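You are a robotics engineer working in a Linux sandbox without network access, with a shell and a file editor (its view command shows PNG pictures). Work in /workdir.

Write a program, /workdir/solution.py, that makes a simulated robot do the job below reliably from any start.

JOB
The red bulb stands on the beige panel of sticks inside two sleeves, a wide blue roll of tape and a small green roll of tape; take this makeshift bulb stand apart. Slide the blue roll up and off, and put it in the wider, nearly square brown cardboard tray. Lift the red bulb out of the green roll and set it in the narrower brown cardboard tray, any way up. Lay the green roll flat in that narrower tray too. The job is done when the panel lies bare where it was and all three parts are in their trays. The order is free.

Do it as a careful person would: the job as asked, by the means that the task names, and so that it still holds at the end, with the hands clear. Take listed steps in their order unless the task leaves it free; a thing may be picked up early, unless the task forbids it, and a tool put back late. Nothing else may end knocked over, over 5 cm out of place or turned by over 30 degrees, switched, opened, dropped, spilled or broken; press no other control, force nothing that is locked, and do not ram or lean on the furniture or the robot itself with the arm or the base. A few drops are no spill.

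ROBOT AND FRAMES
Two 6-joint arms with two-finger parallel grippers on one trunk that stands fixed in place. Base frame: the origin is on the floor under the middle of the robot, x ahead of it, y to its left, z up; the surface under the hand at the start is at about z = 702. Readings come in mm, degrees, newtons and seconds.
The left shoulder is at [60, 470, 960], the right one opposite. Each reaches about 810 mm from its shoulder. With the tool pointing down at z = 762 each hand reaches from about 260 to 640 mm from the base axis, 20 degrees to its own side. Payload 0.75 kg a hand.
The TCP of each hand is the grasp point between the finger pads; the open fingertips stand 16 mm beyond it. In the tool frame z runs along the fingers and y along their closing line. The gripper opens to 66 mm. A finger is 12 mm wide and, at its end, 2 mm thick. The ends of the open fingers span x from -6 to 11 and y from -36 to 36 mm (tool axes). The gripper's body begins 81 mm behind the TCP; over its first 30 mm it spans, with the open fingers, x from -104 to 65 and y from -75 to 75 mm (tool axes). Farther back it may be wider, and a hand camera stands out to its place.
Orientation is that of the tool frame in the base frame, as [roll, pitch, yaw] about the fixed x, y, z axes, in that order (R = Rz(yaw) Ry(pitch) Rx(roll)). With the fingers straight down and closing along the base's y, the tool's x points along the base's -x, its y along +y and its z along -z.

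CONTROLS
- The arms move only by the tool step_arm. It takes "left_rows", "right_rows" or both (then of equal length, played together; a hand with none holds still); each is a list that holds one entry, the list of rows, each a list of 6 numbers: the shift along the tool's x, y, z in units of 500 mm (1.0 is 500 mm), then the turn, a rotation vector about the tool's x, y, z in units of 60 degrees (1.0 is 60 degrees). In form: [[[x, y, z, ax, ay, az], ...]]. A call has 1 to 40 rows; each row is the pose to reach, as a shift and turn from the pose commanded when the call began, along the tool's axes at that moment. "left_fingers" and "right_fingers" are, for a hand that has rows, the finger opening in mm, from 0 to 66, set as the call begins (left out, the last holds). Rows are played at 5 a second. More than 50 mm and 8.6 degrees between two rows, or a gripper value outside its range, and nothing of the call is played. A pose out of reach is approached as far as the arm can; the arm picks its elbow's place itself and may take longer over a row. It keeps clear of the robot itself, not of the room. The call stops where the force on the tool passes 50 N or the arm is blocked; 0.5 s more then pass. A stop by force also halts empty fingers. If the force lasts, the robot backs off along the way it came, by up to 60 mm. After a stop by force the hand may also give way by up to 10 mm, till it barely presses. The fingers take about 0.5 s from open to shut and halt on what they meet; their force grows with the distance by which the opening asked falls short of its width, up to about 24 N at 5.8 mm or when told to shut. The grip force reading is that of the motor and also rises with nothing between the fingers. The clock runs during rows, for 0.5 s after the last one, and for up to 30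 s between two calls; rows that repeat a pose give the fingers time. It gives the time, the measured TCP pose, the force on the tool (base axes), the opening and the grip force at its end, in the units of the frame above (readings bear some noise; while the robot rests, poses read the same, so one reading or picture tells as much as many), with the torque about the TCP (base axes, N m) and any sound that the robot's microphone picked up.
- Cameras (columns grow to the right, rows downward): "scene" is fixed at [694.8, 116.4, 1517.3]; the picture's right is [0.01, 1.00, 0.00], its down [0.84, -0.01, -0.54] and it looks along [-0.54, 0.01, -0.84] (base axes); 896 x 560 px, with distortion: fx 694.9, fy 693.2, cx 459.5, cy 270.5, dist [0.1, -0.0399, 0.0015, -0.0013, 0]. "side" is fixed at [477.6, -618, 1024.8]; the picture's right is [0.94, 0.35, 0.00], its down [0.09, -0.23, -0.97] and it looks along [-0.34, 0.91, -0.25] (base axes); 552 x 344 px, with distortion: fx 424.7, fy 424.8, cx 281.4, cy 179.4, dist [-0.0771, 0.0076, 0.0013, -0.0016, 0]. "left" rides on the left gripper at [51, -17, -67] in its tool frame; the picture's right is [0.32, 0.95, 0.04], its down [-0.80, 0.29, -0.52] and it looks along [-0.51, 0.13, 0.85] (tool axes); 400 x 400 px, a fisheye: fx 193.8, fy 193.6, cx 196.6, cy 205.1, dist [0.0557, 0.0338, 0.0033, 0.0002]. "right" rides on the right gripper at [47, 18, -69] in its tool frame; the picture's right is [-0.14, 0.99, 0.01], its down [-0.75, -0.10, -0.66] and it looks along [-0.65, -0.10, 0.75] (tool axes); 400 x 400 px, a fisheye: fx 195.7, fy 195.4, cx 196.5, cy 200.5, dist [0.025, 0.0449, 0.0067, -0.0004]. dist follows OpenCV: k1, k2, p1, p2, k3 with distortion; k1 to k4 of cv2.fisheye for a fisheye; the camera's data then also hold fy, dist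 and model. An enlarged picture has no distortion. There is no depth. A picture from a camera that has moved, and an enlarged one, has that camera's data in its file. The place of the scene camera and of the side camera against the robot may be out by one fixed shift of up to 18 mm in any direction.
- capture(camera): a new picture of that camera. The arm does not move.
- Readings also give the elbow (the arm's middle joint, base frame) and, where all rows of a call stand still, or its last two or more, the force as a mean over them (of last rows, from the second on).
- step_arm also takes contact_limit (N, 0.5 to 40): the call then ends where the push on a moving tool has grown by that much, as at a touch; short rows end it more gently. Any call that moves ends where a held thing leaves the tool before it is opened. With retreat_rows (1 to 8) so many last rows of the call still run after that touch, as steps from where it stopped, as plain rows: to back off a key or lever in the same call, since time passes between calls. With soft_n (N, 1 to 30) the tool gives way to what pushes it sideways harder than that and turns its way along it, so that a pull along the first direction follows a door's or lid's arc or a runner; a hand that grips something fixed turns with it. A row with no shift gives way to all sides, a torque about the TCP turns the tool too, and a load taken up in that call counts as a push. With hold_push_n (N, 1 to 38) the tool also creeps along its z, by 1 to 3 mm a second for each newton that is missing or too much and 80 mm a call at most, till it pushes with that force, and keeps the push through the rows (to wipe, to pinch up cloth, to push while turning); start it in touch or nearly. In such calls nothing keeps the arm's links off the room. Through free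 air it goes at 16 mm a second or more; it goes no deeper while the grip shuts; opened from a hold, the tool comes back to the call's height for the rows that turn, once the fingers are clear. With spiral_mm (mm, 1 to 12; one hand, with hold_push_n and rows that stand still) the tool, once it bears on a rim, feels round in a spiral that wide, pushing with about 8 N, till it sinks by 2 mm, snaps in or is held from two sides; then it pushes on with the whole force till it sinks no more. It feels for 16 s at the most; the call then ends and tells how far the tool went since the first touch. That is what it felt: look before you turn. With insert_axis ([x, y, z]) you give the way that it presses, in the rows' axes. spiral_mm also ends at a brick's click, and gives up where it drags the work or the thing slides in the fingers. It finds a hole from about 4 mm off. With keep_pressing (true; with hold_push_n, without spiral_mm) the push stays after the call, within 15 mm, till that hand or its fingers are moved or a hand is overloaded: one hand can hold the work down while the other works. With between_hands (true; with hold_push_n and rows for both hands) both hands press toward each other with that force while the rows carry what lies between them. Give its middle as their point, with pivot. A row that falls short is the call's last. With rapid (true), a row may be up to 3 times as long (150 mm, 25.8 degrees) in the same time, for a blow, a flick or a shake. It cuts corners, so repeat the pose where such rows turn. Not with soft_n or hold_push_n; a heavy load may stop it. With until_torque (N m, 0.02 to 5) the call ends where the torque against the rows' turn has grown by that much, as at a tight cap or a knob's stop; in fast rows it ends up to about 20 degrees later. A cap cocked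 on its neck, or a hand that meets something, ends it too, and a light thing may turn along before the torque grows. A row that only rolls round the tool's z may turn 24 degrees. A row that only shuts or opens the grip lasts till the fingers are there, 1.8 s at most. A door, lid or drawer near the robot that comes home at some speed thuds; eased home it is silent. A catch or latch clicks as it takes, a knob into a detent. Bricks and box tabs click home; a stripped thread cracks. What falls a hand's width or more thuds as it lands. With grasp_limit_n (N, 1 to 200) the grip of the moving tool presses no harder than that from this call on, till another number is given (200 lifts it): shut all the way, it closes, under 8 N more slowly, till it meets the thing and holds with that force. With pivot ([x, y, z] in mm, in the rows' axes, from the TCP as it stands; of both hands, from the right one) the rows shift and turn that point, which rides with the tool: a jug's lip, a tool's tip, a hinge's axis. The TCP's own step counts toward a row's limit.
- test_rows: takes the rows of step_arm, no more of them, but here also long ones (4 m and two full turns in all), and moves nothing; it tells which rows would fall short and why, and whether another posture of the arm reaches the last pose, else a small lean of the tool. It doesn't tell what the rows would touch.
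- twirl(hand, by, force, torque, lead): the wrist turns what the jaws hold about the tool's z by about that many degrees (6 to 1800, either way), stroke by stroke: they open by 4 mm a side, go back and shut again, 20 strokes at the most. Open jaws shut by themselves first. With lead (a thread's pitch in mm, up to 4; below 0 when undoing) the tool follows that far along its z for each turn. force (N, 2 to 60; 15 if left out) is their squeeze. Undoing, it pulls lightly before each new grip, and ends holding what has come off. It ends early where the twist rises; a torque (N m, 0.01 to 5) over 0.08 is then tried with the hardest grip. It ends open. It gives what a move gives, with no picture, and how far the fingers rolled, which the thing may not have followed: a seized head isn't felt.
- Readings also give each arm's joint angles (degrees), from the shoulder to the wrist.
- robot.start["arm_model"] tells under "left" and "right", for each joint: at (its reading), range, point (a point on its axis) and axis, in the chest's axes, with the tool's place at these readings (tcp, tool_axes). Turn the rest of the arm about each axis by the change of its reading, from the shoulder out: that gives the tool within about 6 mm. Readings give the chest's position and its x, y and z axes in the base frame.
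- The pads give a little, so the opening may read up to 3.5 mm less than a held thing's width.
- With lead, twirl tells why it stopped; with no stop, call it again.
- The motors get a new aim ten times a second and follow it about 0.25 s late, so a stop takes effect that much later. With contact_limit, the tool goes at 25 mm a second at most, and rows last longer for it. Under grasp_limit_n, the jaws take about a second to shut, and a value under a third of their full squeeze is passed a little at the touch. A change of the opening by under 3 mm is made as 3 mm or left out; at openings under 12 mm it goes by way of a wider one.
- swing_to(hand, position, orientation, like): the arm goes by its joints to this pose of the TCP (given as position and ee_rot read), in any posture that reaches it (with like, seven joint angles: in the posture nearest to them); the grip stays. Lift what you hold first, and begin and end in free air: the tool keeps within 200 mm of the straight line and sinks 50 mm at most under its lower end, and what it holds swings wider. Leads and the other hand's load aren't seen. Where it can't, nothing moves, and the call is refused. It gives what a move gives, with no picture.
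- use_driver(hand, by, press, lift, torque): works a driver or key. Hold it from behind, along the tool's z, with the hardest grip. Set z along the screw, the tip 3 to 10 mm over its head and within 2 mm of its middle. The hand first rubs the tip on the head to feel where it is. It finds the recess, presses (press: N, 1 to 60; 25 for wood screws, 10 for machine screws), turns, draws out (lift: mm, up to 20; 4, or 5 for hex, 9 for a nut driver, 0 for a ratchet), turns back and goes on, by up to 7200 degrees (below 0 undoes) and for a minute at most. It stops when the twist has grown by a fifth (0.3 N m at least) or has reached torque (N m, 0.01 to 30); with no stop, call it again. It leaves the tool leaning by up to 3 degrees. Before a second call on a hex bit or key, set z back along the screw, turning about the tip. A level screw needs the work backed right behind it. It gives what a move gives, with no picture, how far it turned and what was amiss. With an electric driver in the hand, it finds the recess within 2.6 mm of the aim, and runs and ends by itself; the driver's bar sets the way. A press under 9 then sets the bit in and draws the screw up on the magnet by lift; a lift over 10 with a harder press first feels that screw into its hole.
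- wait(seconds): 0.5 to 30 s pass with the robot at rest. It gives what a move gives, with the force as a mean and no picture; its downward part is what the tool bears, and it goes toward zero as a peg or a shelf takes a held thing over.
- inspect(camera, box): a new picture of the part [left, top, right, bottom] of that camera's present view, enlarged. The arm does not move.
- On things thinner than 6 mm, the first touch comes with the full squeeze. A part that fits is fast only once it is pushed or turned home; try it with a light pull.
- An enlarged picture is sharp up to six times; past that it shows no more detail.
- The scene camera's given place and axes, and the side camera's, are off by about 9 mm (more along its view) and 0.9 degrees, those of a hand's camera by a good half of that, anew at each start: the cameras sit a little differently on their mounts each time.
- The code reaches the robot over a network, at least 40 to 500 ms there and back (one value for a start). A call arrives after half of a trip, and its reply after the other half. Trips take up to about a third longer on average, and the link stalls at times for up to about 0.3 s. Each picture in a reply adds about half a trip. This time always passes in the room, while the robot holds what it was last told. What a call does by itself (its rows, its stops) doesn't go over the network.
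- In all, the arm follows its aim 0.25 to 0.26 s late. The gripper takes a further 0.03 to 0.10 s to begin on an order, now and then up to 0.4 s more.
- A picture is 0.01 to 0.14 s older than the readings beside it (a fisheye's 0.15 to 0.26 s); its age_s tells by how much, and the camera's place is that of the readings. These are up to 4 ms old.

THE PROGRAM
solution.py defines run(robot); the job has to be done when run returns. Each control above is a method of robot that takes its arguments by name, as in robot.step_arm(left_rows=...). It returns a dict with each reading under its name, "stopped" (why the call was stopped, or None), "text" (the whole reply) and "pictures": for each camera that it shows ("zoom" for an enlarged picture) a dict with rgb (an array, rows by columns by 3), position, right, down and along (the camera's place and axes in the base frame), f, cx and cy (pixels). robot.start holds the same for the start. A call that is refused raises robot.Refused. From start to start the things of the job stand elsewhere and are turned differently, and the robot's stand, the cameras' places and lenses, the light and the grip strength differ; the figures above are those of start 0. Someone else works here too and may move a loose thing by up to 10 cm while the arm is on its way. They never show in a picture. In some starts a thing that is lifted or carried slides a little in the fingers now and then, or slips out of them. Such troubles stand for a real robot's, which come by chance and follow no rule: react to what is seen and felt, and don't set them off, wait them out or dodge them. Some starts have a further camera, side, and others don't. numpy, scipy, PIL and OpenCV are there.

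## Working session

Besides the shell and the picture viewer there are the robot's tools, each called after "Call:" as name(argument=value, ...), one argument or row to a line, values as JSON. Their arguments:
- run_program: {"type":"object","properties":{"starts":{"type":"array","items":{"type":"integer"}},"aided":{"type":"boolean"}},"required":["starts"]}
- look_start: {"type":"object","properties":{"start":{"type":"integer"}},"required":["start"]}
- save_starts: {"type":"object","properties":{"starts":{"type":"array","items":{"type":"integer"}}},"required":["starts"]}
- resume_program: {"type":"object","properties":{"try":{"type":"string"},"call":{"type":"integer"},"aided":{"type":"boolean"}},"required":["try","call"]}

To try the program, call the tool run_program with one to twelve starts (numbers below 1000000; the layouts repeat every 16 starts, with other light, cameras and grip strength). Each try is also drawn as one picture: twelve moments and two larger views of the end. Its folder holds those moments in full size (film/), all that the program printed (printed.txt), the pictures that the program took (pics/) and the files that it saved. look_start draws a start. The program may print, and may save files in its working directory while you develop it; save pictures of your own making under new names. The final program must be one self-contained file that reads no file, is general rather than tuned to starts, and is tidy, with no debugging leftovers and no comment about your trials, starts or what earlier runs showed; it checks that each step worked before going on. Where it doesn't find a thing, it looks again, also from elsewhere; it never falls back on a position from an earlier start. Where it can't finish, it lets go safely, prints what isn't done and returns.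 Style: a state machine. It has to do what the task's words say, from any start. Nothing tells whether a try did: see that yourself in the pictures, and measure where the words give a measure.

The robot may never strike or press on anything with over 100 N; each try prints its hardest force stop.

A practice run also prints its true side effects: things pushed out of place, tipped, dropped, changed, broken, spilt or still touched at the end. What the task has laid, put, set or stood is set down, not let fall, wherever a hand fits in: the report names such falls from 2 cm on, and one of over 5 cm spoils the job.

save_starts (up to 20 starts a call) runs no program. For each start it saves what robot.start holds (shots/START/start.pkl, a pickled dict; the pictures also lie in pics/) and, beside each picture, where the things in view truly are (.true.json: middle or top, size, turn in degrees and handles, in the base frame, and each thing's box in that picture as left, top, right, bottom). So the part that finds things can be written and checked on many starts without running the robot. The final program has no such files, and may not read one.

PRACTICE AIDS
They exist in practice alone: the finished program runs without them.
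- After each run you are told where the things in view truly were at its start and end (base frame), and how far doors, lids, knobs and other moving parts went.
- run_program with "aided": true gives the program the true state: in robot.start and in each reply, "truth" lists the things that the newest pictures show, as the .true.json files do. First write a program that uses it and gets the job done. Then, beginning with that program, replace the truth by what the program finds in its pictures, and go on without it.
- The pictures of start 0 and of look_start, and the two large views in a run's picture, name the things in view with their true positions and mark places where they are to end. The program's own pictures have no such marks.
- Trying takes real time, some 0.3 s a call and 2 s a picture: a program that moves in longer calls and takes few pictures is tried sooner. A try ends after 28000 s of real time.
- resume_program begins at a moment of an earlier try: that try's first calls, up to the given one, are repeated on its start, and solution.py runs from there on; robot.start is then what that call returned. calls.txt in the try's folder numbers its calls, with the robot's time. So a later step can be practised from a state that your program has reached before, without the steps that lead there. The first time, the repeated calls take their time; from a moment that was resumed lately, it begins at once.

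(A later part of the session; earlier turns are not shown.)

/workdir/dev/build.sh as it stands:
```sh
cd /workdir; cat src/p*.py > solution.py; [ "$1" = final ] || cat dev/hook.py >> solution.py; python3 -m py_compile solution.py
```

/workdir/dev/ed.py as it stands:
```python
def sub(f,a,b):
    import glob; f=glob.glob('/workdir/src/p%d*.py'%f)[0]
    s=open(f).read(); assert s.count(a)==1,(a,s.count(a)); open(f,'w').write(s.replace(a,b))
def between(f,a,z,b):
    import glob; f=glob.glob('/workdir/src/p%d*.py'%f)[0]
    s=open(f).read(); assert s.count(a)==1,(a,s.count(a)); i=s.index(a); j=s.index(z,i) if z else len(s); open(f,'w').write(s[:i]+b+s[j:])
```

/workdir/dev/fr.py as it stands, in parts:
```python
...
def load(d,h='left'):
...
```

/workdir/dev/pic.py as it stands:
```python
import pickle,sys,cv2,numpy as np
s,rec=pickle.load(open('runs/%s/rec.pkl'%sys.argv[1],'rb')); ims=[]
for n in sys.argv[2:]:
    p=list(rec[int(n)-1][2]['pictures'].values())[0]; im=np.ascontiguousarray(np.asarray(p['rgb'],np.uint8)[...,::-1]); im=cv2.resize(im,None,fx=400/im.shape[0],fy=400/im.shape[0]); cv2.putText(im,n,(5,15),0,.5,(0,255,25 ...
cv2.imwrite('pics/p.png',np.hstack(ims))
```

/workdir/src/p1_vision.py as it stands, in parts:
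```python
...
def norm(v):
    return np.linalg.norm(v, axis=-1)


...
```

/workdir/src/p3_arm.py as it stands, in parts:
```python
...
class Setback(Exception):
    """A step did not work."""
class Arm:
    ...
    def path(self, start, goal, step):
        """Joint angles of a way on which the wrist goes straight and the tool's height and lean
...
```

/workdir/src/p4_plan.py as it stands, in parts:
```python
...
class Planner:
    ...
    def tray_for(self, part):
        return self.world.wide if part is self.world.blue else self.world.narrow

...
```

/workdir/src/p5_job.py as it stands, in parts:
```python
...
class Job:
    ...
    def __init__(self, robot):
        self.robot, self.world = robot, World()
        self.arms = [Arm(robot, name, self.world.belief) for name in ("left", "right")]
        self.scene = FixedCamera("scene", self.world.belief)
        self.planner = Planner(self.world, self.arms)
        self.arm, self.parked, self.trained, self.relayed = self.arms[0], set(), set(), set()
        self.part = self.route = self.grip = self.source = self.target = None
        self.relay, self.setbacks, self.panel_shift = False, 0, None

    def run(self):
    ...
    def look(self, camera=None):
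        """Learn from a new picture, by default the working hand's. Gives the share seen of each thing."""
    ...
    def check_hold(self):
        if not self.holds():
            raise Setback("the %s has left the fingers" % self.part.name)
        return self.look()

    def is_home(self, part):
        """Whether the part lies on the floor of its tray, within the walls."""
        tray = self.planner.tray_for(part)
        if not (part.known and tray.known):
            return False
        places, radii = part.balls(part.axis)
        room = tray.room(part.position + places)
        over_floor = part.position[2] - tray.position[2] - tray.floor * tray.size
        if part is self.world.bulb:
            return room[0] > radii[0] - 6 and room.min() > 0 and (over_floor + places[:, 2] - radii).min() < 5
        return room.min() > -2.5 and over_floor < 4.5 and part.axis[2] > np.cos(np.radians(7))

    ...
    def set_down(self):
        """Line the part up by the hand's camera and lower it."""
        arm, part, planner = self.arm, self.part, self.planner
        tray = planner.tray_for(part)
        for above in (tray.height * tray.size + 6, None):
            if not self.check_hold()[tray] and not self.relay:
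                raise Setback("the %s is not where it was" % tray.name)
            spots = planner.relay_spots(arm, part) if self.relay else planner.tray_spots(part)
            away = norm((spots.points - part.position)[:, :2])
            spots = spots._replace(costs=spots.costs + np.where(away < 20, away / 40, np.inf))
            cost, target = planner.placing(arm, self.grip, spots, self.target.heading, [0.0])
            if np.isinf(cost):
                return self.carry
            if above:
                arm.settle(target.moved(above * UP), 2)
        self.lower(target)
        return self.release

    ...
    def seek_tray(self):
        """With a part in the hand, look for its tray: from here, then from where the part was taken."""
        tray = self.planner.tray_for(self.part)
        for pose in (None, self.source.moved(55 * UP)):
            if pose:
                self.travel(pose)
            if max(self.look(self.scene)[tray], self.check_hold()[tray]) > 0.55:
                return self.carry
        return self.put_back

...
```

```bash
cd /workdir && python3 dev/ev.py 016; grep -n -B16 -A30 'Setback' runs/016_start20/log.txt | cut -c1-220
```

```text
016_start20 149 blue(15,0) z4 t0 green(-39,-4) z4 t0 bulb(45,1) z-17 t77 panel [-1.  1.  0.] 
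93-    go 74 h 43.4 err [ 0.2 -0.7  0.3] F [14.3, 21.3, 0.9] gap 30.1
94-    go 75 h 34.2 err [0.5 0.6 1.5] F [2.6, 3.7, 5.7] gap 30.1
95-    go 76 h 26.4 err [0.2 0.3 0.8] F [5.0, 4.5, 4.2] gap 30.1
96-    fingers [0 6] 19.6 6.8
97-    fingers [  0 200] 19.1 32.8
98-# lift call 78 cpu 8
99-    go 79 h 34.2 err [-0.  -1.3 -6. ] F [1.1, 1.3, -9.4] gap 19.1
100-    go 80 h 60.2 err [-0.2  0.5 -2.1] F [17.5, 25.4, -4.9] gap 19.1
101-  see 81 right gr 0.6 e[ 3.6  2.7 -0.5] t0/0
102-  held 0.5 e[ 2.9  3.2 -0. ] t1/0 grip [-4.4 50.1 23.7] -> [-7.5 48.4 15.5] tilt 1
103-# carry call 81 cpu 9
104-    travel 83 [521.5 -87.  869.1] [18.1 29. ] err [ 0.2 -0.3  0.5] q [  45.   39.   74.  -21.   43. -149.]
105-  target False [521.5 -87.  829.1] [18.1 29. ]
106-# set_down call 83 cpu 9
107-  see 84 right re 0.4 e[1.5 3.3 2.1] t78/77 gr 0.9 e[3.  3.8 0.7] t0/0 na 0.5 e[1.7 2.6 0.5] t0/0
108-  held 0.5 e[3.3 1.8 0.7] t1/1 grip [-7.5 48.4 15.5] -> [-7.2 48.9 14.4] tilt 1
109:Setback: the wide tray is not where it was
110-# recover call 84 cpu 9
111-    go 86 h 71.6 err [-1.6 -0.2 -4. ] F [-0.2, -0.6, -10.7] gap 18.9
112-    go 87 h 75.0 err [-0.6 -0.1 -0.8] F [-1.9, -1.2, -10.3] gap 18.9
113-# seek_tray call 87 cpu 9
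114-  see 88 scene re 0.7 e[1.5 2.8 1.9] t78/77 gr 1.0 e[2.1 2.3 0.4] t0/0 wi 0.8 e[2.4 2.2 0.8] t0/0 na 0.6 e[1.8 2.7 0.3] t0/0
115-  see 89 right re 0.6 e[2.7 3.6 3.5] t84/77 gr 0.9 e[2.1 2.6 0.6] t0/0 na 0.5 e[2.  2.7 0.3] t0/0
116-  held 0.5 e[ 2.1  0.6 -0.6] t0/1 grip [-7.2 48.9 14.4] -> [-7.  49.2 14.5] tilt 0
117-# carry call 89 cpu 9
118-    travel 90 [ 518.9 -108.8  869.5] [17.7 29. ] err [-0.1  0.4  1. ] q [  44.   36.   79.  -22.   41. -150.]
119-  target False [ 518.9 -108.8  829.5] [17.7 29. ]
120-# set_down call 90 cpu 9
121-  see 91 right re 0.5 e[2.2 3.4 3.3] t84/77 gr 1.0 e[1.8 2.9 0.5] t0/0 wi 0.4 e[2.5 1.6 0.8] t0/0 na 0.3 e[1.9 2.2 0.1] t0/0
122-  held 0.5 e[2.1 0.9 0.2] t0/1 grip [-7.  49.2 14.5] -> [-7.  49.  14.5] tilt 0
123-    go 92 h 39.7 err [0.4 0.6 0.5] F [3.2, 3.1, 5.8] gap 18.9
124-  see 93 right gr 0.9 e[1.5 3.2 0.5] t0/0 wi 0.5 e[2.5 1.6 0.7] t0/0
125-  held 0.5 e[ 3.4  1.3 -0.1] t0/1 grip [-7.  49.  14.5] -> [-7.  49.1 14.3] tilt 0
126-    go 94 h 29.7 err [ 0.6  0.2 -0.3] F [3.4, 4.4, 5.8] gap 18.9
127-    go 95 h 23.0 err [ 0.4 -0.4 -0.1] F [4.5, 3.7, 4.6] gap 18.9
128-    go 96 h 17.5 err [1.6 0.7 3.3] F [6.5, 5.6, 9.5] gap 18.9
129-# release call 96 cpu 10
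130-    fingers [29.9] 29.9 0.1
131-    go 98 h 32.1 err [-0.3  0.7  0.2] F [3.5, 0.8, -9.4] gap 29.9
132-    go 99 h 75.1 err [-0.4 -0.  -0.4] F [0.7, -0.8, -9.0] gap 29.9
133-# check call 99 cpu 10
134-    fingers [66.] 65.9 0.1
135-  see 101 right bl 0.8 e[ 2.9  1.9 -0.2] t0/0 re 0.6 e[2.6 3.6 3.1] t84/77 gr 1.0 e[1.6 3.4 0.5] t0/0 wi 0.8 e[2.6 1.7 0.8] t0/0 na 1.0 e[1.5 2.5 0.2] t0/0
136-    travel 102 [ 511.1 -152.2  935.3] [-6.5  0. ] err [-1.2 -0.5  2. ] q [  37.   44.   46.   -4.   90. -144.]
137-  see 103 right bl 1.0 e[ 2.5  2.  -0.3] t0/0 re 0.7 e[2.8 3.4 4.5] t90/77 gr 0.7 e[1.4 3.3 0.4] t0/0 wi 0.8 e[2.5 1.7 0.7] t0/0 na 0.9 e[1.7 2.8 0.2] t0/0
138-# choose call 103 cpu 10
139-  route green roll (1.13, 'left', array([-84.,  20.,   1.]), False)
```

```bash
cd /workdir && python3 dev/pic.py 016_start20 81 84 91 103
```

```text
(no output)
```

View /workdir/pics/p.png

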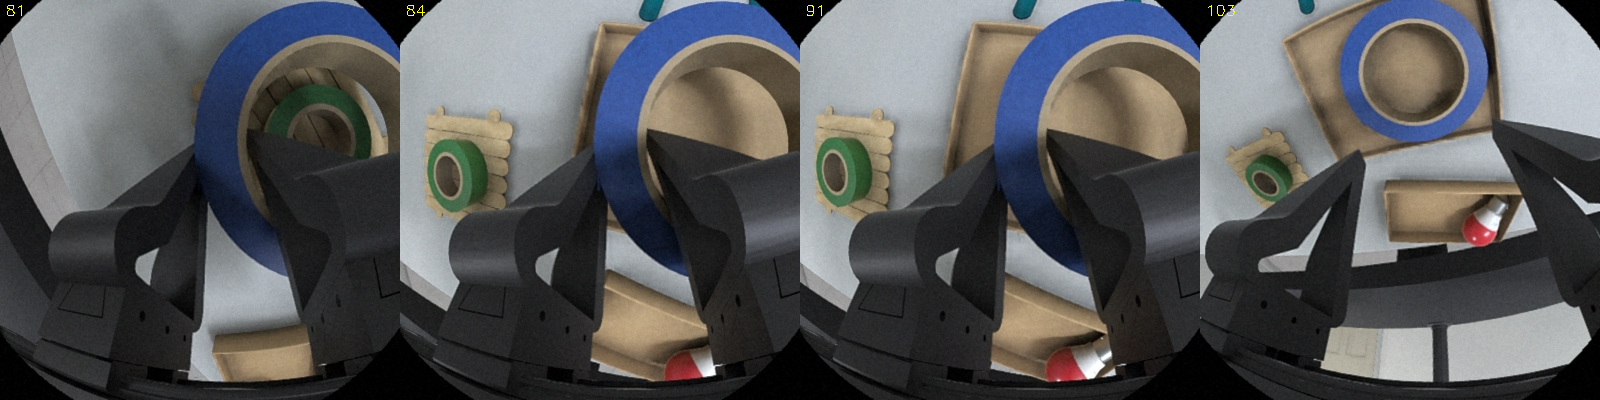

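```bash
cd /workdir && cat > /tmp/e.py <<'EOF'
import sys; sys.path.insert(0,'dev')
from ed import *
sub(5,'''        tray = planner.tray_for(part)
        for above in (tray.height * tray.size + 6, None):
            if not self.check_hold()[tray] and not self.relay:
                raise Setback("the %s is not where it was" % tray.name)
''','''        tray = planner.tray_for(part)
        found, self.tray_found = self.tray_found or self.relay, False
        for above in (tray.height * tray.size + 6, None):
            found = self.check_hold()[tray] or found or self.look(self.scene)[tray]
            if not found:
                raise Setback("the %s is not where it was" % tray.name)
''')
sub(5,'''            if max(self.look(self.scene)[tray], self.check_hold()[tray]) > 0.55:
                return self.carry''','''            self.tray_found = max(self.look(self.scene)[tray], self.check_hold()[tray]) > 0.55
            if self.tray_found:
                return self.carry''')
sub(5,'''        self.relay, self.setbacks, self.panel_shift = False, 0, None
''','''        self.relay = self.tray_found = False
        self.setbacks, self.panel_shift = 0, None
''')
sub(5,"(over_floor + places[:, 2] - radii).min() < 5","(over_floor + places[:, 2] - radii).min() < 10")
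EOF
python3 /tmp/e.py; sh dev/build.sh; python3 dev/replay.py 016_start20 86 | tail -4
```

```text
  see 84 right re 0.4 e[1.5 3.3 2.1] t78/77 gr 0.9 e[3.  3.8 0.7] t0/0 na 0.5 e[1.7 2.6 0.5] t0/0
  held 0.5 e[3.3 1.8 0.7] t1/1 grip [-7.5 48.4 15.5] -> [-7.2 48.9 14.4] tilt 1
  see 85 scene re 0.7 e[1.5 2.8 1.9] t78/77 gr 1.0 e[2.1 2.3 0.4] t0/0 wi 0.8 e[2.4 2.2 0.8] t0/0 na 0.6 e[1.8 2.7 0.3] t0/0
```

Call:
run_program(
  starts=[24,25,26,27,28,29,30,31],
  aided=true,
)

```text
start 24: the program ran to its end; ended at 418 s after 193 calls; force stops 0; side effects: none; picture: runs/017_start24/film.png
truly, at the start (base frame, mm): masking tape middle [468.0, 57.0, 758.0], turned -179.0 degrees; stick tray middle [515.0, -140.0, 751.0], turned -93.0 degrees; red night bulb middle [464.0, 57.0, 780.0], turned 33.0 degrees; bulb tray top [318.0, -66.0, 746.0], turned 93.0 degrees; insulating tape middle [468.0, 57.0, 755.0], turned 127.0 degrees; bulb tray middle [318.0, -66.0, 753.0], turned 93.0 degrees; popsicle stick middle [572.0, -99.0, 744.0], turned -121.0 degrees; popsicle stick middle [606.0, -268.0, 744.0], turned 46.0 degrees; popsicle stick middle [592.0, -313.0, 744.0], turned 15.0 degrees; stick panel middle [468.0, 57.0, 744.0], turned -93.0 degrees; popsicle stick middle [667.0, -189.0, 744.0], turned 168.0 degrees; hot glue stick middle [593.0, -420.0, 752.0], turned -94.0 degrees; hot glue stick middle [609.0, -423.0, 752.0], turned -92.0 degrees; refill tray middle [618.0, -424.0, 750.0], turned -93.0 degrees; hot glue stick middle [625.0, -426.0, 752.0], turned -94.0 degrees; hot glue stick middle [642.0, -423.0, 752.0], turned -92.0 degrees
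truly, at the end (base frame, mm): masking tape middle [519.0, -123.0, 760.0], turned -179.0 degrees; stick tray middle [517.0, -138.0, 751.0], turned -92.0 degrees; red night bulb middle [320.0, -107.0, 765.0], turned 79.0 degrees; bulb tray top [321.0, -67.0, 746.0], turned 93.0 degrees; insulating tape middle [326.0, -40.0, 755.0], turned 79.0 degrees; wooden peg middle [539.0, -581.0, 748.0], turned -81.0 degrees; hot glue stick middle [593.0, -420.0, 752.0], turned -94.0 degrees; beige peg jaw middle [547.0, -577.0, 748.0], turned to -0.0 degrees (shut 0.0, open 19.0); popsicle stick middle [582.0, 403.0, 744.0], turned 12.0 degrees; hot glue stick middle [609.0, -423.0, 752.0], turned -92.0 degrees; refill tray middle [618.0, -424.0, 750.0], turned -93.0 degrees; popsicle stick middle [592.0, -313.0, 744.0], turned 15.0 degrees; hot glue stick middle [625.0, -426.0, 752.0], turned -94.0 degrees; wooden peg middle [582.0, -592.0, 748.0], turned -101.0 degrees; brown peg jaw middle [591.0, -591.0, 748.0], turned to -0.0 degrees (shut 0.0, open 19.0); hot glue stick middle [642.0, -423.0, 752.0], turned -92.0 degrees
truly, parts that move: beige peg jaw turns from 0 (shut) to 19 (open) degrees: -0 at the start, -0 to -0 on the way, -0 at the end; brown peg jaw turns from 0 (shut) to 19 (open) degrees: -0 at the start, -0 to -0 on the way, -0 at the end
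Setback: stopped in row 8 (right hand): the held thing left the tool;  | Setback: stopped in row 12 (right hand): the held thing left the tool; | Done: the panel lies bare where it was, and all three parts lie in the

start 25: the program ran to its end; ended at 224 s after 131 calls; force stops 0; side effects: none; picture: runs/017_start25/film.png
truly, at the start (base frame, mm): masking tape middle [429.0, 222.0, 798.0], turned 142.0 degrees; stick tray middle [513.0, 24.0, 790.0], turned -84.0 degrees; red night bulb middle [426.0, 225.0, 822.0], turned -8.0 degrees; bulb tray top [296.0, 135.0, 785.0], turned -83.0 degrees; insulating tape middle [429.0, 222.0, 795.0], turned -19.0 degrees; bulb tray middle [296.0, 135.0, 792.0], turned -83.0 degrees; stick panel middle [429.0, 222.0, 783.0], turned -84.0 degrees; popsicle stick middle [551.0, -124.0, 782.0], turned 11.0 degrees; popsicle stick middle [604.0, 16.0, 782.0], turned -138.0 degrees; popsicle stick middle [589.0, 470.0, 782.0], turned -55.0 degrees; popsicle stick middle [539.0, 563.0, 782.0], turned 9.0 degrees; popsicle stick middle [663.0, 14.0, 782.0], turned -127.0 degrees; popsicle stick middle [510.0, 620.0, 782.0], turned 14.0 degrees; popsicle stick middle [671.0, -125.0, 782.0], turned -28.0 degrees; popsicle stick middle [525.0, 660.0, 782.0], turned 33.0 degrees; popsicle stick middle [499.0, 687.0, 782.0], turned 49.0 degrees
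truly, at the end (base frame, mm): masking tape middle [510.0, 38.0, 799.0], turned 175.0 degrees; stick tray middle [513.0, 24.0, 790.0], turned -84.0 degrees; red night bulb middle [290.0, 179.0, 805.0], turned -17.0 degrees; bulb tray top [299.0, 135.0, 785.0], turned -83.0 degrees; insulating tape middle [308.0, 96.0, 795.0], turned -22.0 degrees; stick panel middle [429.0, 222.0, 783.0], turned -84.0 degrees; popsicle stick middle [539.0, 563.0, 782.0], turned 9.0 degrees; popsicle stick middle [510.0, 620.0, 782.0], turned 14.0 degrees; popsicle stick middle [589.0, 470.0, 782.0], turned -55.0 degrees; wooden peg middle [615.0, -432.0, 786.0], turned -72.0 degrees; beige peg jaw middle [622.0, -427.0, 786.0], turned to -0.0 degrees (shut 0.0, open 19.0); popsicle stick middle [525.0, 660.0, 782.0], turned 33.0 degrees; bulb tray middle [299.0, 135.0, 792.0], turned -83.0 degrees; popsicle stick middle [499.0, 687.0, 782.0], turned 49.0 degrees; wooden peg middle [661.0, -435.0, 786.0], turned -92.0 degrees; brown peg jaw middle [670.0, -433.0, 786.0], turned to -0.0 degrees (shut 0.0, open 19.0)
truly, parts that move: beige peg jaw turns from 0 (shut) to 19 (open) degrees: -0 at the start, -0 to -0 on the way, -0 at the end; brown peg jaw turns from 0 (shut) to 19 (open) degrees: -0 at the start, -0 to -0 on the way, -0 at the end
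Done: the panel lies bare where it was, and all three parts lie in the

start 26: the program ran to its end; ended at 260 s after 134 calls; force stops 0; side effects: none; picture: runs/017_start26/film.png
truly, at the start (base frame, mm): masking tape middle [437.0, 174.0, 797.0], turned 131.0 degrees; stick tray middle [506.0, -30.0, 788.0], turned -88.0 degrees; red night bulb middle [440.0, 173.0, 821.0], turned -81.0 degrees; bulb tray top [332.0, -97.0, 785.0], turned 57.0 degrees; insulating tape middle [437.0, 174.0, 794.0], turned -13.0 degrees; bulb tray middle [332.0, -97.0, 792.0], turned 57.0 degrees; stick panel middle [437.0, 174.0, 782.0], turned -88.0 degrees; popsicle stick middle [571.0, -186.0, 781.0], turned 38.0 degrees; popsicle stick middle [626.0, -214.0, 781.0], turned 16.0 degrees; popsicle stick middle [647.0, -51.0, 781.0], turned -175.0 degrees; hot glue stick middle [633.0, -321.0, 790.0], turned -87.0 degrees; refill tray middle [642.0, -320.0, 789.0], turned -88.0 degrees; hot glue stick middle [651.0, -322.0, 790.0], turned -89.0 degrees; hot glue stick middle [668.0, -317.0, 790.0], turned -87.0 degrees
truly, at the end (base frame, mm): masking tape middle [507.0, -23.0, 798.0], turned -98.0 degrees; stick tray middle [507.0, -30.0, 788.0], turned -88.0 degrees; red night bulb middle [307.0, -134.0, 804.0], turned -157.0 degrees; bulb tray top [332.0, -97.0, 785.0], turned 57.0 degrees; insulating tape middle [344.0, -68.0, 794.0], turned -12.0 degrees; wooden peg middle [575.0, -494.0, 785.0], turned -76.0 degrees; beige peg jaw middle [583.0, -490.0, 785.0], turned to -0.0 degrees (shut 0.0, open 19.0); popsicle stick middle [574.0, 512.0, 781.0], turned -45.0 degrees; stick offcut middle [589.0, 411.0, 781.0], turned -94.0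 degrees; stick panel middle [437.0, 175.0, 783.0], turned -88.0 degrees; popsicle stick middle [524.0, 647.0, 781.0], turned -1.0 degrees; wooden peg middle [622.0, -501.0, 785.0], turned -96.0 degrees; hot glue stick middle [615.0, -319.0, 790.0], turned -89.0 degrees; brown peg jaw middle [630.0, -500.0, 785.0], turned to -0.0 degrees (shut 0.0, open 19.0); popsicle stick middle [638.0, 452.0, 781.0], turned -4.0 degrees; hot glue stick middle [633.0, -321.0, 790.0], turned -87.0 degrees
truly, parts that move: beige peg jaw turns from 0 (shut) to 19 (open) degrees: -0 at the start, -0 to -0 on the way, -0 at the end; brown peg jaw turns from 0 (shut) to 19 (open) degrees: -0 at the start, -0 to -0 on the way, -0 at the end; wire stand turns from 0 (shut) to 50 (open) degrees: 0 at the start, 0 to 0 on the way, 0 at the end; glue gun trigger turns from 0 (shut) to 20 (open) degrees: -0 at the start, -0 to -0 on the way, -0 at the end
Done: the panel lies bare where it was, and all three parts lie in the

start 27: the program ran to its end; ended at 311 s after 185 calls; force stops 0; side effects: none; picture: runs/017_start27/film.png
truly, at the start (base frame, mm): masking tape middle [327.0, 144.0, 722.0], turned -104.0 degrees; stick tray middle [487.0, 36.0, 715.0], turned -51.0 degrees; red night bulb middle [327.0, 144.0, 743.0], turned -161.0 degrees; bulb tray top [395.0, -104.0, 711.0], turned -152.0 degrees; insulating tape middle [327.0, 144.0, 720.0], turned -115.0 degrees; bulb tray middle [395.0, -104.0, 717.0], turned -152.0 degrees; stick panel middle [327.0, 144.0, 709.0], turned -51.0 degrees; popsicle stick middle [596.0, -61.0, 708.0], turned 73.0 degrees; popsicle stick middle [567.0, 39.0, 708.0], turned -84.0 degrees; popsicle stick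 middle [254.0, 357.0, 708.0], turned -36.0 degrees; stick offcut middle [403.0, 405.0, 708.0], turned -17.0 degrees; popsicle stick middle [607.0, 248.0, 708.0], turned -144.0 degrees; popsicle stick middle [620.0, 124.0, 708.0], turned -141.0 degrees; hot glue stick middle [721.0, -110.0, 716.0], turned -52.0 degrees; lamp holder middle [639.0, 319.0, 733.0], turned 179.0 degrees; popsicle stick middle [693.0, -7.0, 708.0], turned 15.0 degrees
truly, at the end (base frame, mm): masking tape middle [481.0, 45.0, 723.0], turned -106.0 degrees; stick tray middle [487.0, 36.0, 715.0], turned -51.0 degrees; red night bulb middle [432.0, -81.0, 728.0], turned -111.0 degrees; bulb tray top [395.0, -104.0, 711.0], turned -152.0 degrees; insulating tape middle [365.0, -120.0, 720.0], turned 70.0 degrees; stick offcut middle [403.0, 405.0, 708.0], turned -17.0 degrees; popsicle stick middle [294.0, 488.0, 708.0], turned 27.0 degrees; paint pot lid middle [286.0, 615.0, 755.0], turned -38.0 degrees; popsicle stick middle [254.0, 357.0, 708.0], turned -36.0 degrees; paint pot middle [286.0, 615.0, 732.0], turned -38.0 degrees; popsicle stick middle [199.0, 514.0, 708.0], turned 62.0 degrees; popsicle stick middle [170.0, 494.0, 708.0], turned 66.0 degrees; popsicle stick middle [148.0, 540.0, 708.0], turned 47.0 degrees; square stick frame middle [575.0, 488.0, 709.0], turned -69.0 degrees; top right small parts cabinet drawer middle [542.0, 728.0, 856.0], slid to 0.0 (shut 0.0, open 101.0); paint pot lid middle [208.0, 718.0, 755.0], turned -45.0 degrees
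truly, parts that move: glue gun switch turns from -10 (shut) to 10 (open) degrees: 10 at the start, 10 to 10 on the way, 10 at the end; top right small parts cabinet drawer slides from 0 (shut) to 101 (open) mm: 0 at the start, 0 to 0 on the way, 0 at the end; wire stand turns from 0 (shut) to 50 (open) degrees: 0 at the start, 0 to 0 on the way, 0 at the end; glue gun trigger turns from 0 (shut) to 20 (open) degrees: -0 at the start, -0 to -0 on the way, -0 at the end
Done: the panel lies bare where it was, and all three parts lie in the

start 28: the program ran to its end; ended at 273 s after 164 calls; force stops 0; side effects: none; picture: runs/017_start28/film.png
truly, at the start (base frame, mm): masking tape middle [527.0, 140.0, 707.0], turned 71.0 degrees; stick tray middle [570.0, -48.0, 700.0], turned -94.0 degrees; red night bulb middle [527.0, 140.0, 728.0], turned 148.0 degrees; bulb tray top [400.0, -6.0, 696.0], turned 107.0 degrees; insulating tape middle [527.0, 140.0, 704.0], turned 117.0 degrees; bulb tray middle [400.0, -6.0, 702.0], turned 107.0 degrees; stick panel middle [527.0, 140.0, 694.0], turned -94.0 degrees; popsicle stick middle [617.0, -203.0, 693.0], turned -11.0 degrees; popsicle stick middle [639.0, -45.0, 693.0], turned -174.0 degrees
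truly, at the end (base frame, mm): masking tape middle [569.0, -59.0, 709.0], turned 28.0 degrees; stick tray middle [568.0, -51.0, 700.0], turned -92.0 degrees; red night bulb middle [406.0, -48.0, 714.0], turned 59.0 degrees; bulb tray top [400.0, -6.0, 696.0], turned 107.0 degrees; insulating tape middle [398.0, 18.0, 704.0], turned 114.0 degrees; wooden peg middle [590.0, -466.0, 697.0], turned -82.0 degrees; beige peg jaw middle [598.0, -463.0, 697.0], turned to -0.0 degrees (shut 0.0, open 19.0); wooden peg middle [631.0, -477.0, 697.0], turned -102.0 degrees
truly, parts that move: beige peg jaw turns from 0 (shut) to 19 (open) degrees: -0 at the start, -0 to -0 on the way, -0 at the end; wire stand turns from 0 (shut) to 50 (open) degrees: 0 at the start, 0 to 0 on the way, 0 at the end
Done: the panel lies bare where it was, and all three parts lie in the

start 29: the program ran to its end; ended at 442 s after 197 calls; force stops 0; side effects: none; picture: runs/017_start29/film.png
truly, at the start (base frame, mm): masking tape middle [544.0, 88.0, 752.0], turned 19.0 degrees; stick tray middle [574.0, -110.0, 743.0], turned -97.0 degrees; red night bulb middle [539.0, 88.0, 774.0], turned 69.0 degrees; bulb tray top [395.0, -191.0, 740.0], turned 95.0 degrees; insulating tape middle [539.0, 88.0, 749.0], turned -123.0 degrees; bulb tray middle [395.0, -191.0, 747.0], turned 95.0 degrees; stick panel middle [539.0, 88.0, 738.0], turned -97.0 degrees
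truly, at the end (base frame, mm): masking tape middle [573.0, -118.0, 752.0], turned 46.0 degrees; stick tray middle [573.0, -110.0, 743.0], turned -97.0 degrees; red night bulb middle [396.0, -155.0, 759.0], turned -114.0 degrees; bulb tray top [395.0, -191.0, 740.0], turned 95.0 degrees; insulating tape middle [393.0, -227.0, 749.0], turned 149.0 degrees; bulb tray middle [395.0, -191.0, 747.0], turned 95.0 degrees; wooden peg middle [572.0, -547.0, 741.0], turned -85.0 degrees; beige peg jaw middle [580.0, -544.0, 741.0], turned to -0.0 degrees (shut 0.0, open 19.0); hot glue stick middle [634.0, -392.0, 745.0], turned -98.0 degrees; wooden peg middle [614.0, -561.0, 741.0], turned -105.0 degrees; hot glue stick middle [650.0, -396.0, 745.0], turned -96.0 degrees; brown peg jaw middle [623.0, -560.0, 741.0], turned to -0.0 degrees (shut 0.0, open 19.0); refill tray middle [659.0, -397.0, 744.0], turned -97.0 degrees; hot glue stick middle [666.0, -399.0, 745.0], turned -98.0 degrees; hot glue stick middle [683.0, -398.0, 745.0], turned -96.0 degrees
truly, parts that move: beige peg jaw turns from 0 (shut) to 19 (open) degrees: -0 at the start, -0 to -0 on the way, -0 at the end; brown peg jaw turns from 0 (shut) to 19 (open) degrees: -0 at the start, -0 to -0 on the way, -0 at the end
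Done: the panel lies bare where it was, and all three parts lie in the

start 30: the program ran to its end; ended at 262 s after 128 calls; force stops 0; side effects: none; picture: runs/017_start30/film.png
truly, at the start (base frame, mm): masking tape middle [383.0, 185.0, 726.0], turned 76.0 degrees; stick tray middle [443.0, -3.0, 718.0], turned -89.0 degrees; red night bulb middle [381.0, 181.0, 747.0], turned 93.0 degrees; bulb tray top [309.0, -64.0, 714.0], turned -94.0 degrees; insulating tape middle [383.0, 185.0, 723.0], turned -34.0 degrees; bulb tray middle [309.0, -64.0, 721.0], turned -94.0 degrees; popsicle stick middle [502.0, -57.0, 711.0], turned -92.0 degrees; stick panel middle [383.0, 185.0, 712.0], turned -89.0 degrees; popsicle stick middle [554.0, -98.0, 711.0], turned 65.0 degrees; hot glue stick middle [539.0, -267.0, 719.0], turned -90.0 degrees; popsicle stick middle [596.0, -181.0, 711.0], turned -12.0 degrees; hot glue stick middle [555.0, -269.0, 719.0], turned -88.0 degrees; refill tray middle [564.0, -269.0, 718.0], turned -89.0 degrees; hot glue stick middle [571.0, -270.0, 719.0], turned -90.0 degrees; hot glue stick middle [587.0, -266.0, 719.0], turned -88.0 degrees; popsicle stick middle [610.0, 48.0, 711.0], turned 172.0 degrees
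truly, at the end (base frame, mm): masking tape middle [443.0, 9.0, 727.0], turned 111.0 degrees; stick tray middle [443.0, -3.0, 718.0], turned -89.0 degrees; red night bulb middle [304.0, -105.0, 732.0], turned 49.0 degrees; bulb tray top [310.0, -66.0, 714.0], turned -94.0 degrees; insulating tape middle [317.0, -31.0, 723.0], turned 19.0 degrees; wooden peg middle [500.0, -426.0, 715.0], turned -77.0 degrees; beige peg jaw middle [507.0, -423.0, 715.0], turned to -0.0 degrees (shut 0.0, open 19.0); popsicle stick middle [509.0, 484.0, 711.0], turned 18.0 degrees; wooden peg middle [543.0, -434.0, 715.0], turned -97.0 degrees; brown peg jaw middle [551.0, -432.0, 715.0], turned to -0.0 degrees (shut 0.0, open 19.0); popsicle stick middle [540.0, 388.0, 711.0], turned -31.0 degrees; popsicle stick middle [486.0, 589.0, 711.0], turned 46.0 degrees; stick offcut middle [557.0, 443.0, 711.0], turned -57.0 degrees; popsicle stick middle [554.0, 527.0, 711.0], turned -10.0 degrees; stick panel middle [383.0, 185.0, 712.0], turned -89.0 degrees; hot glue stick middle [539.0, -267.0, 719.0], turned -90.0 degrees
truly, parts that move: beige peg jaw turns from 0 (shut) to 19 (open) degrees: -0 at the start, -0 to -0 on the way, -0 at the end; brown peg jaw turns from 0 (shut) to 19 (open) degrees: -0 at the start, -0 to -0 on the way, -0 at the end; glue gun switch turns from -10 (shut) to 10 (open) degrees: 10 at the start, 10 to 10 on the way, 10 at the end; wire stand turns from 0 (shut) to 50 (open) degrees: 0 at the start, 0 to 0 on the way, 0 at the end
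Done: the panel lies bare where it was, and all three parts lie in the

start 31: the program ran to its end; ended at 200 s after 122 calls; force stops 0; side effects: none; picture: runs/017_start31/film.png
truly, at the start (base frame, mm): masking tape middle [404.0, 187.0, 757.0], turned 160.0 degrees; stick tray middle [475.0, 4.0, 749.0], turned -86.0 degrees; red night bulb middle [404.0, 194.0, 779.0], turned -103.0 degrees; bulb tray top [305.0, -55.0, 745.0], turned 68.0 degrees; insulating tape middle [404.0, 194.0, 754.0], turned 65.0 degrees; bulb tray middle [305.0, -55.0, 752.0], turned 68.0 degrees; stick panel middle [404.0, 194.0, 743.0], turned -86.0 degrees; popsicle stick middle [568.0, -121.0, 742.0], turned 67.0 degrees; popsicle stick middle [486.0, 429.0, 742.0], turned 10.0 degrees; popsicle stick middle [576.0, -3.0, 742.0], turned 180.0 degrees; popsicle stick middle [614.0, -168.0, 742.0], turned -9.0 degrees; hot glue stick middle [588.0, -265.0, 750.0], turned -87.0 degrees; stick offcut middle [607.0, 375.0, 742.0], turned 7.0 degrees; popsicle stick middle [637.0, -50.0, 742.0], turned -179.0 degrees; popsicle stick middle [530.0, 468.0, 742.0], turned -29.0 degrees; hot glue stick middle [605.0, -266.0, 750.0], turned -85.0 degrees
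truly, at the end (base frame, mm): masking tape middle [477.0, 16.0, 758.0], turned 63.0 degrees; stick tray middle [477.0, 3.0, 749.0], turned -86.0 degrees; red night bulb middle [325.0, -22.0, 764.0], turned -97.0 degrees; bulb tray top [308.0, -55.0, 745.0], turned 68.0 degrees; insulating tape middle [302.0, -86.0, 754.0], turned 126.0 degrees; popsicle stick middle [486.0, 429.0, 742.0], turned 10.0 degrees; popsicle stick middle [530.0, 468.0, 742.0], turned -29.0 degrees; popsicle stick middle [506.0, 530.0, 742.0], turned 38.0 degrees; wooden peg middle [555.0, -432.0, 746.0], turned -74.0 degrees; popsicle stick middle [504.0, 587.0, 742.0], turned -7.0 degrees; beige peg jaw middle [562.0, -427.0, 746.0], turned to -0.0 degrees (shut 0.0, open 19.0); stick panel middle [404.0, 194.0, 743.0], turned -86.0 degrees; wooden peg middle [600.0, -437.0, 746.0], turned -94.0 degrees; stick offcut middle [607.0, 375.0, 742.0], turned 7.0 degrees; brown peg jaw middle [608.0, -435.0, 746.0], turned to -0.0 degrees (shut 0.0, open 19.0); hot glue stick middle [588.0, -265.0, 750.0], turned -87.0 degrees
truly, parts that move: beige peg jaw turns from 0 (shut) to 19 (open) degrees: -0 at the start, -0 to -0 on the way, -0 at the end; brown peg jaw turns from 0 (shut) to 19 (open) degrees: -0 at the start, -0 to -0 on the way, -0 at the end
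Done: the panel lies bare where it was, and all three parts lie in the
```

```bash
cd /workdir && python3 dev/ev.py 017; python3 dev/ev.py -v 017_start24 | fold -w 220; grep -v '^    go\|^    fing' runs/017_start24/log.txt | grep -n -B7 -A12 'Setback'  | cut -c1-200
```

```text
017_start24 193 blue(-15,1) z4 t1 green(26,-6) z3 t0 bulb(-39,3) z-15 t76 panel [0. 0. 0.] 
017_start25 131 blue(-14,-1) z4 t1 green(39,4) z4 t0 bulb(-44,-3) z-12 t76 panel [0. 0. 0.] 
017_start26 134 blue(-6,0) z5 t0 green(30,5) z5 t0 bulb(-44,0) z-12 t76 panel [0. 1. 1.] 
017_start27 185 blue(-10,1) z4 t1 green(33,0) z4 t0 bulb(-43,-2) z-14 t78 panel [0. 0. 0.] 
017_start28 164 blue(7,1) z4 t1 green(23,-5) z4 t0 bulb(-41,6) z-14 t76 panel [-1.  1.  0.] 
017_start29 197 blue(7,0) z4 t0 green(-35,5) z4 t0 bulb(35,-4) z-12 t76 panel [0. 0. 0.] 
017_start30 128 blue(-11,0) z4 t1 green(-35,4) z4 t0 bulb(39,-3) z-11 t76 panel [0. 0. 0.] 
017_start31 122 blue(-12,0) z4 t1 green(-30,-6) z4 t0 bulb(36,-3) z-15 t76 panel [0. 0. 0.] 
017_start24 193 blue(-15,1) z4 t1 green(26,-6) z3 t0 bulb(-39,3) z-15 t76 panel [0. 0. 0.] 33:lift:bulb[ 0 -1 10] 34:lift:bulb[ 0  0 27] 36:carry:bulb[-144 -160  -13] 38:set_down:bulb[  1  -2 -12] 40:set_down:bulb[ -1  -
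1 -13] 41:set_down:bulb[ -1   1 -10] 42:set_down:bulb[ 1  0 -3] 42:set_down:narrow[ 3 -1  0] 59:make_room:green[-6  7  0] 60:make_room:green[ 3 -4  0] 74:grasp:blue[-1 -3  0] 76:lift:blue[-2 -3  6] 77:lift:blue[ 0  1 28]
 79:carry:blue[ 42 -23 -24] 79:carry:green[17 16  0] 103:grasp:blue[ 1 -1  3] 103:grasp:green[2 3 0] 104:lift:blue[-1 -2  4] 105:lift:blue[ 1  0 27] 107:carry:blue[ -7 -96 -34] 130:grasp:wide[ 1  1 -1] 132:lift:blue[-2  
0  7] 133:lift:blue[ 0  0 28] 135:carry:blue[ 18 -57  -6] 137:set_down:blue[  1   0 -21] 139:set_down:blue[ -1  -2 -10] 140:set_down:blue[ 1  0 -6] 141:set_down:blue[ 1  1 -1] 170:lift:green[0 0 9] 171:lift:green[ 3 -2 3
2] 173:carry:green[-163 -115    0] 175:set_down:green[  1   1 -10] 177:set_down:green[ -3   2 -17] 178:set_down:green[ 1 -3 -6] 179:set_down:green[ 0  0 -6] 180:release:green[ 4 -3 -2]
53-  see 70 right bl 0.8 e[ 1.2 -3.5  3.6] t0/0 gr 0.6 e[ 1.1 -3.4  3.1] t0/0
54-# lift call 75 cpu 10
55-  see 78 right gr 0.7 e[ 0.5 -3.6  3. ] t0/0
56-  held 0.8 e[ 1.1 -3.6  4.1] t0/1 grip [ -3.7 -45.4  23.6] -> [ -4.6 -45.3  21. ] tilt 0
57-# carry call 78 cpu 10
58-   STOP 79
59-   !! 79 {'stopped in row 8 (right hand)': 'the held thing left the tool; the commanded pose is now the measured one'}
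60:Setback: stopped in row 8 (right hand): the held thing left the tool; the commanded pose is now the measured one
61-# recover call 79 cpu 10
62-# search call 83 cpu 10
63-  see 84 scene bl 0.9 e[-0.9  5.7  6.1] t4/14 re 1.0 e[ 0.4 -1.9  4.1] t78/76 wi 0.7 e[ 1.  -5.   2.1] t1/1 na 1.0 e[ 0.1 -3.9  3.3] t0/0
64-    travel 86 [ 491.2 -143.   905.8] [-4.5  0. ] err [ 2.3 -0.9  0.3] q [  37.   43.   53.   -0.   84. -139.]
65-  see 87 right bl 1.0 e[ 1.4 -2.7  2.8] t15/14 re 0.7 e[ 0.5 -1.7  4.6] t78/76 wi 1.0 e[ 1.1 -4.8  2.6] t1/1 na 0.8 e[ 0.4 -4.1  3.5] t0/0
66-    travel 88 [479.5   0.2 906.1] [ 6.8 25. ] err [-2.2  1.2 -2.5] q [  54.   53.   39.  -19.   72. -130.]
67-  see 89 right bl 1.0 e[ 1.5 -3.8  3.2] t14/14 re 0.5 e[ 0.7 -1.8  4.5] t78/76 gr 0.7 e[ 1.6 -3.5  1.5] t3/0 wi 0.8 e[ 1.2 -5.2  2.7] t1/1 na 0.6 e[ 0.1 -3.7  3.5] t0/0
68-# choose call 89 cpu 11
69-  route blue roll (1.09, 'right', array([78., 20.,  1.]), False)
70-# approach call 89 cpu 11
71-    travel 91 [462.7  26.  846.8] [78. 20.] err [ 0.5 -1.3  0.7] q [ 48.  58.  40.  11.  66. 146.]
72-  see 93 right bl 0.9 e[ 1.5 -4.   3.6] t15/14 re 0.3 e[ 0.3 -1.6  4.7] t78/76 gr 0.7 e[ 1.3 -3.1  0.4] t4/0 wi 0.5 e[ 1.3 -5.   2.9] t1/1 na 0.5 e[ 0.4 -3.8  3.7] t0/0
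--
75-  see 98 right bl 0.9 e[ 1.5 -4.1  3.7] t15/14 gr 0.7 e[ 1.3 -3.3  0.8] t4/0
76-# lift call 103 cpu 12
77-  see 106 right gr 0.5 e[ 1.6 -3.7  0.8] t4/0
78-  held 0.8 e[ 1.7 -5.1  3.3] t14/14 grip [ 2.8 45.6 21.9] -> [ 2.4 45.2 23.4] tilt 14
79-# carry call 106 cpu 12
80-   STOP 107
81-   !! 107 {'stopped in row 12 (right hand)': 'the held thing left the tool; the commanded pose is now the measured one'}
82:Setback: stopped in row 12 (right hand): the held thing left the tool; the commanded pose is now the measured one
83-# recover call 107 cpu 12
84-# search call 111 cpu 12
85-  see 112 scene bl 0.9 e[ 1.8 -7.6 -0. ] t1/1 re 1.0 e[ 0.6 -2.1  4.6] t78/76 wi 0.8 e[ 1.1 -5.2  2.8] t1/1 na 1.0 e[ 0.4 -4.3  3.6] t0/0
86-    travel 114 [ 526.9 -167.8  906.2] [-244.6    0. ] err [ 0.2 -0.4 -1.4] q [33. 48. 46.  0. 87. 97.]
87-  see 115 right bl 1.0 e[ 1.4 -4.4  3.4] t1/1 wi 0.9 e[ 0.9 -5.   3.1] t1/1 na 0.5 e[ 0.5 -4.6  3.6] t0/0
88-    travel 116 [494.2 -79.1 906.4] [-235.6   25. ] err [2.7 1.  1.1] q [34. 59. 26. 25. 95. 90.]
89-  see 117 right bl 1.0 e[ 1.3 -4.7  3.5] t1/1 re 0.7 e[ 1.2 -2.3  6.1] t84/76 gr 1.0 e[ 2.  -3.8  0.9] t3/0 wi 0.8 e[ 0.8 -5.2  3.4] t1/1 na 1.0 e[ 0.3 -4.6  3.9] t0/0
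90-# choose call 117 cpu 13
91-  route blue roll (0.03, 'right', array([-36.,   0.,  -1.]), False)
92-# approach call 117 cpu 14
93-    travel 118 [ 471.4 -107.5  841.9] [-36.   0.] err [2.4 0.5 0.8] q [  41.   48.   56.    0.   76. -103.]
94-  see 120 right bl 0.9 e[ 1.4 -4.5  3.7] t1/1 wi 0.9 e[ 0.8 -5.3  3.5] t1/1 na 0.6 e[ 0.5 -4.7  3.9] t0/0
```

```bash
cd /workdir && python3 - <<'EOF'
import pickle,numpy as np
for d,ns in (('017_start24',(75,77,79,80,103,105,107,108,131,133,135)),('015_start17',(60,62,64,65))):
    s,rec=pickle.load(open('runs/%s/rec.pkl'%d,'rb'))
    for n in ns:
        k,kw,r=rec[n-1]
        rows=np.array(kw.get('right_rows',[[[0]*6]])[0])
        print(d,n,k,r['time_s'],r['right_finger_gap'],r['right_gripper_force'],r['right_force'],len(rows),np.round(np.linalg.norm(np.diff(rows[:,:3],axis=0),axis=1)*500)[:14],[x for x in r if 'sound' in x], r.get('sound'))
EOF
grep -h 'fingers \[  0 200' runs/01[57]*/log.txt | awk '{printf "%s/%s ", $(NF-1),$NF}'
```

```text
017_start24 75 step_arm 174.8 18.0 33.2 [-16.2, -20.6, 4.7] 6 [0. 0. 0. 0. 0.] [] None
017_start24 77 step_arm 179.1 18.0 33.0 [0.3, -2.8, -10.5] 7 [ 6. 10.  7.  6.  6.  0.] [] None
017_start24 79 step_arm 182.9 0.0 23.8 [-0.4, -1.4, 0.4] 40 [ 8. 15. 12. 12. 12. 12. 12. 12. 12. 12. 12. 11. 11. 11.] [] None
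017_start24 80 wait 185.8 0.0 23.6 [-1.0, -0.9, 1.9] 1 [] [] None
017_start24 103 step_arm 237.3 16.9 33.2 [12.3, 13.6, 4.4] 6 [0. 0. 0. 0. 0.] [] None
017_start24 105 step_arm 241.7 16.6 33.5 [3.7, 4.4, -10.0] 7 [ 7. 11.  7.  7.  7.  0.] [] None
017_start24 107 step_arm 246.1 0.0 25.8 [-5.1, -3.9, -1.2] 15 [ 0. 18. 18. 17. 18. 18. 18. 18. 18. 19. 18. 18.  0.  0.] [] None
017_start24 108 wait 249.0 0.0 25.7 [-5.4, -3.7, -1.8] 1 [] [] None
017_start24 131 step_arm 294.9 17.3 32.0 [6.2, 4.6, 4.5] 6 [0. 0. 0. 0. 0.] [] None
017_start24 133 step_arm 299.1 16.6 30.8 [-2.7, -2.3, -10.8] 6 [ 8. 12.  8.  8.  0.] [] None
017_start24 135 step_arm 302.3 16.6 31.1 [21.5, 16.0, -6.6] 8 [ 1. 16. 16. 16. 16.  0.  0.] [] None
015_start17 60 step_arm 125.6 17.8 20.9 [-15.7, -24.9, 4.8] 6 [0. 0. 0. 0. 0.] [] None
015_start17 62 step_arm 129.8 17.8 21.2 [12.0, 19.9, -8.4] 6 [ 8. 10.  8.  8.  0.] [] None
015_start17 64 step_arm 134.1 0.0 16.1 [-1.8, -3.5, 0.1] 15 [ 1. 19. 17. 17. 17. 17. 17. 17. 17. 17. 17. 17.  0.  0.] [] None
015_start17 65 wait 137.0 0.0 16.2 [-2.7, -3.5, -0.3] 1 [] [] None
14.3/33.2 13.0/33.1 17.8/20.9 15.7/20.5 15.4/21.1 20.5/24.2 13.3/23.8 15.1/20.8 13.2/20.9 18.2/33.0 15.8/32.8 15.8/33.0 12.3/33.0 15.5/33.1 13.3/32.7 19.4/28.5 13.4/28.4 18.0/33.2 16.9/33.2 17.3/32.0 13.0/33.0 16.0/20.8 13.8/20.5 16.6/25.5 13.7/23.4 13.7/32.9 14.6/32.9 12.7/32.9 16.5/29.0 17.9/33.2 12.7/32.8 16.6/29.1 14.3/29.3 13.3/33.1 12.7/31.3 14.3/29.7 13.0/32.5 15.1/28.6 13.2/29.1 
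```

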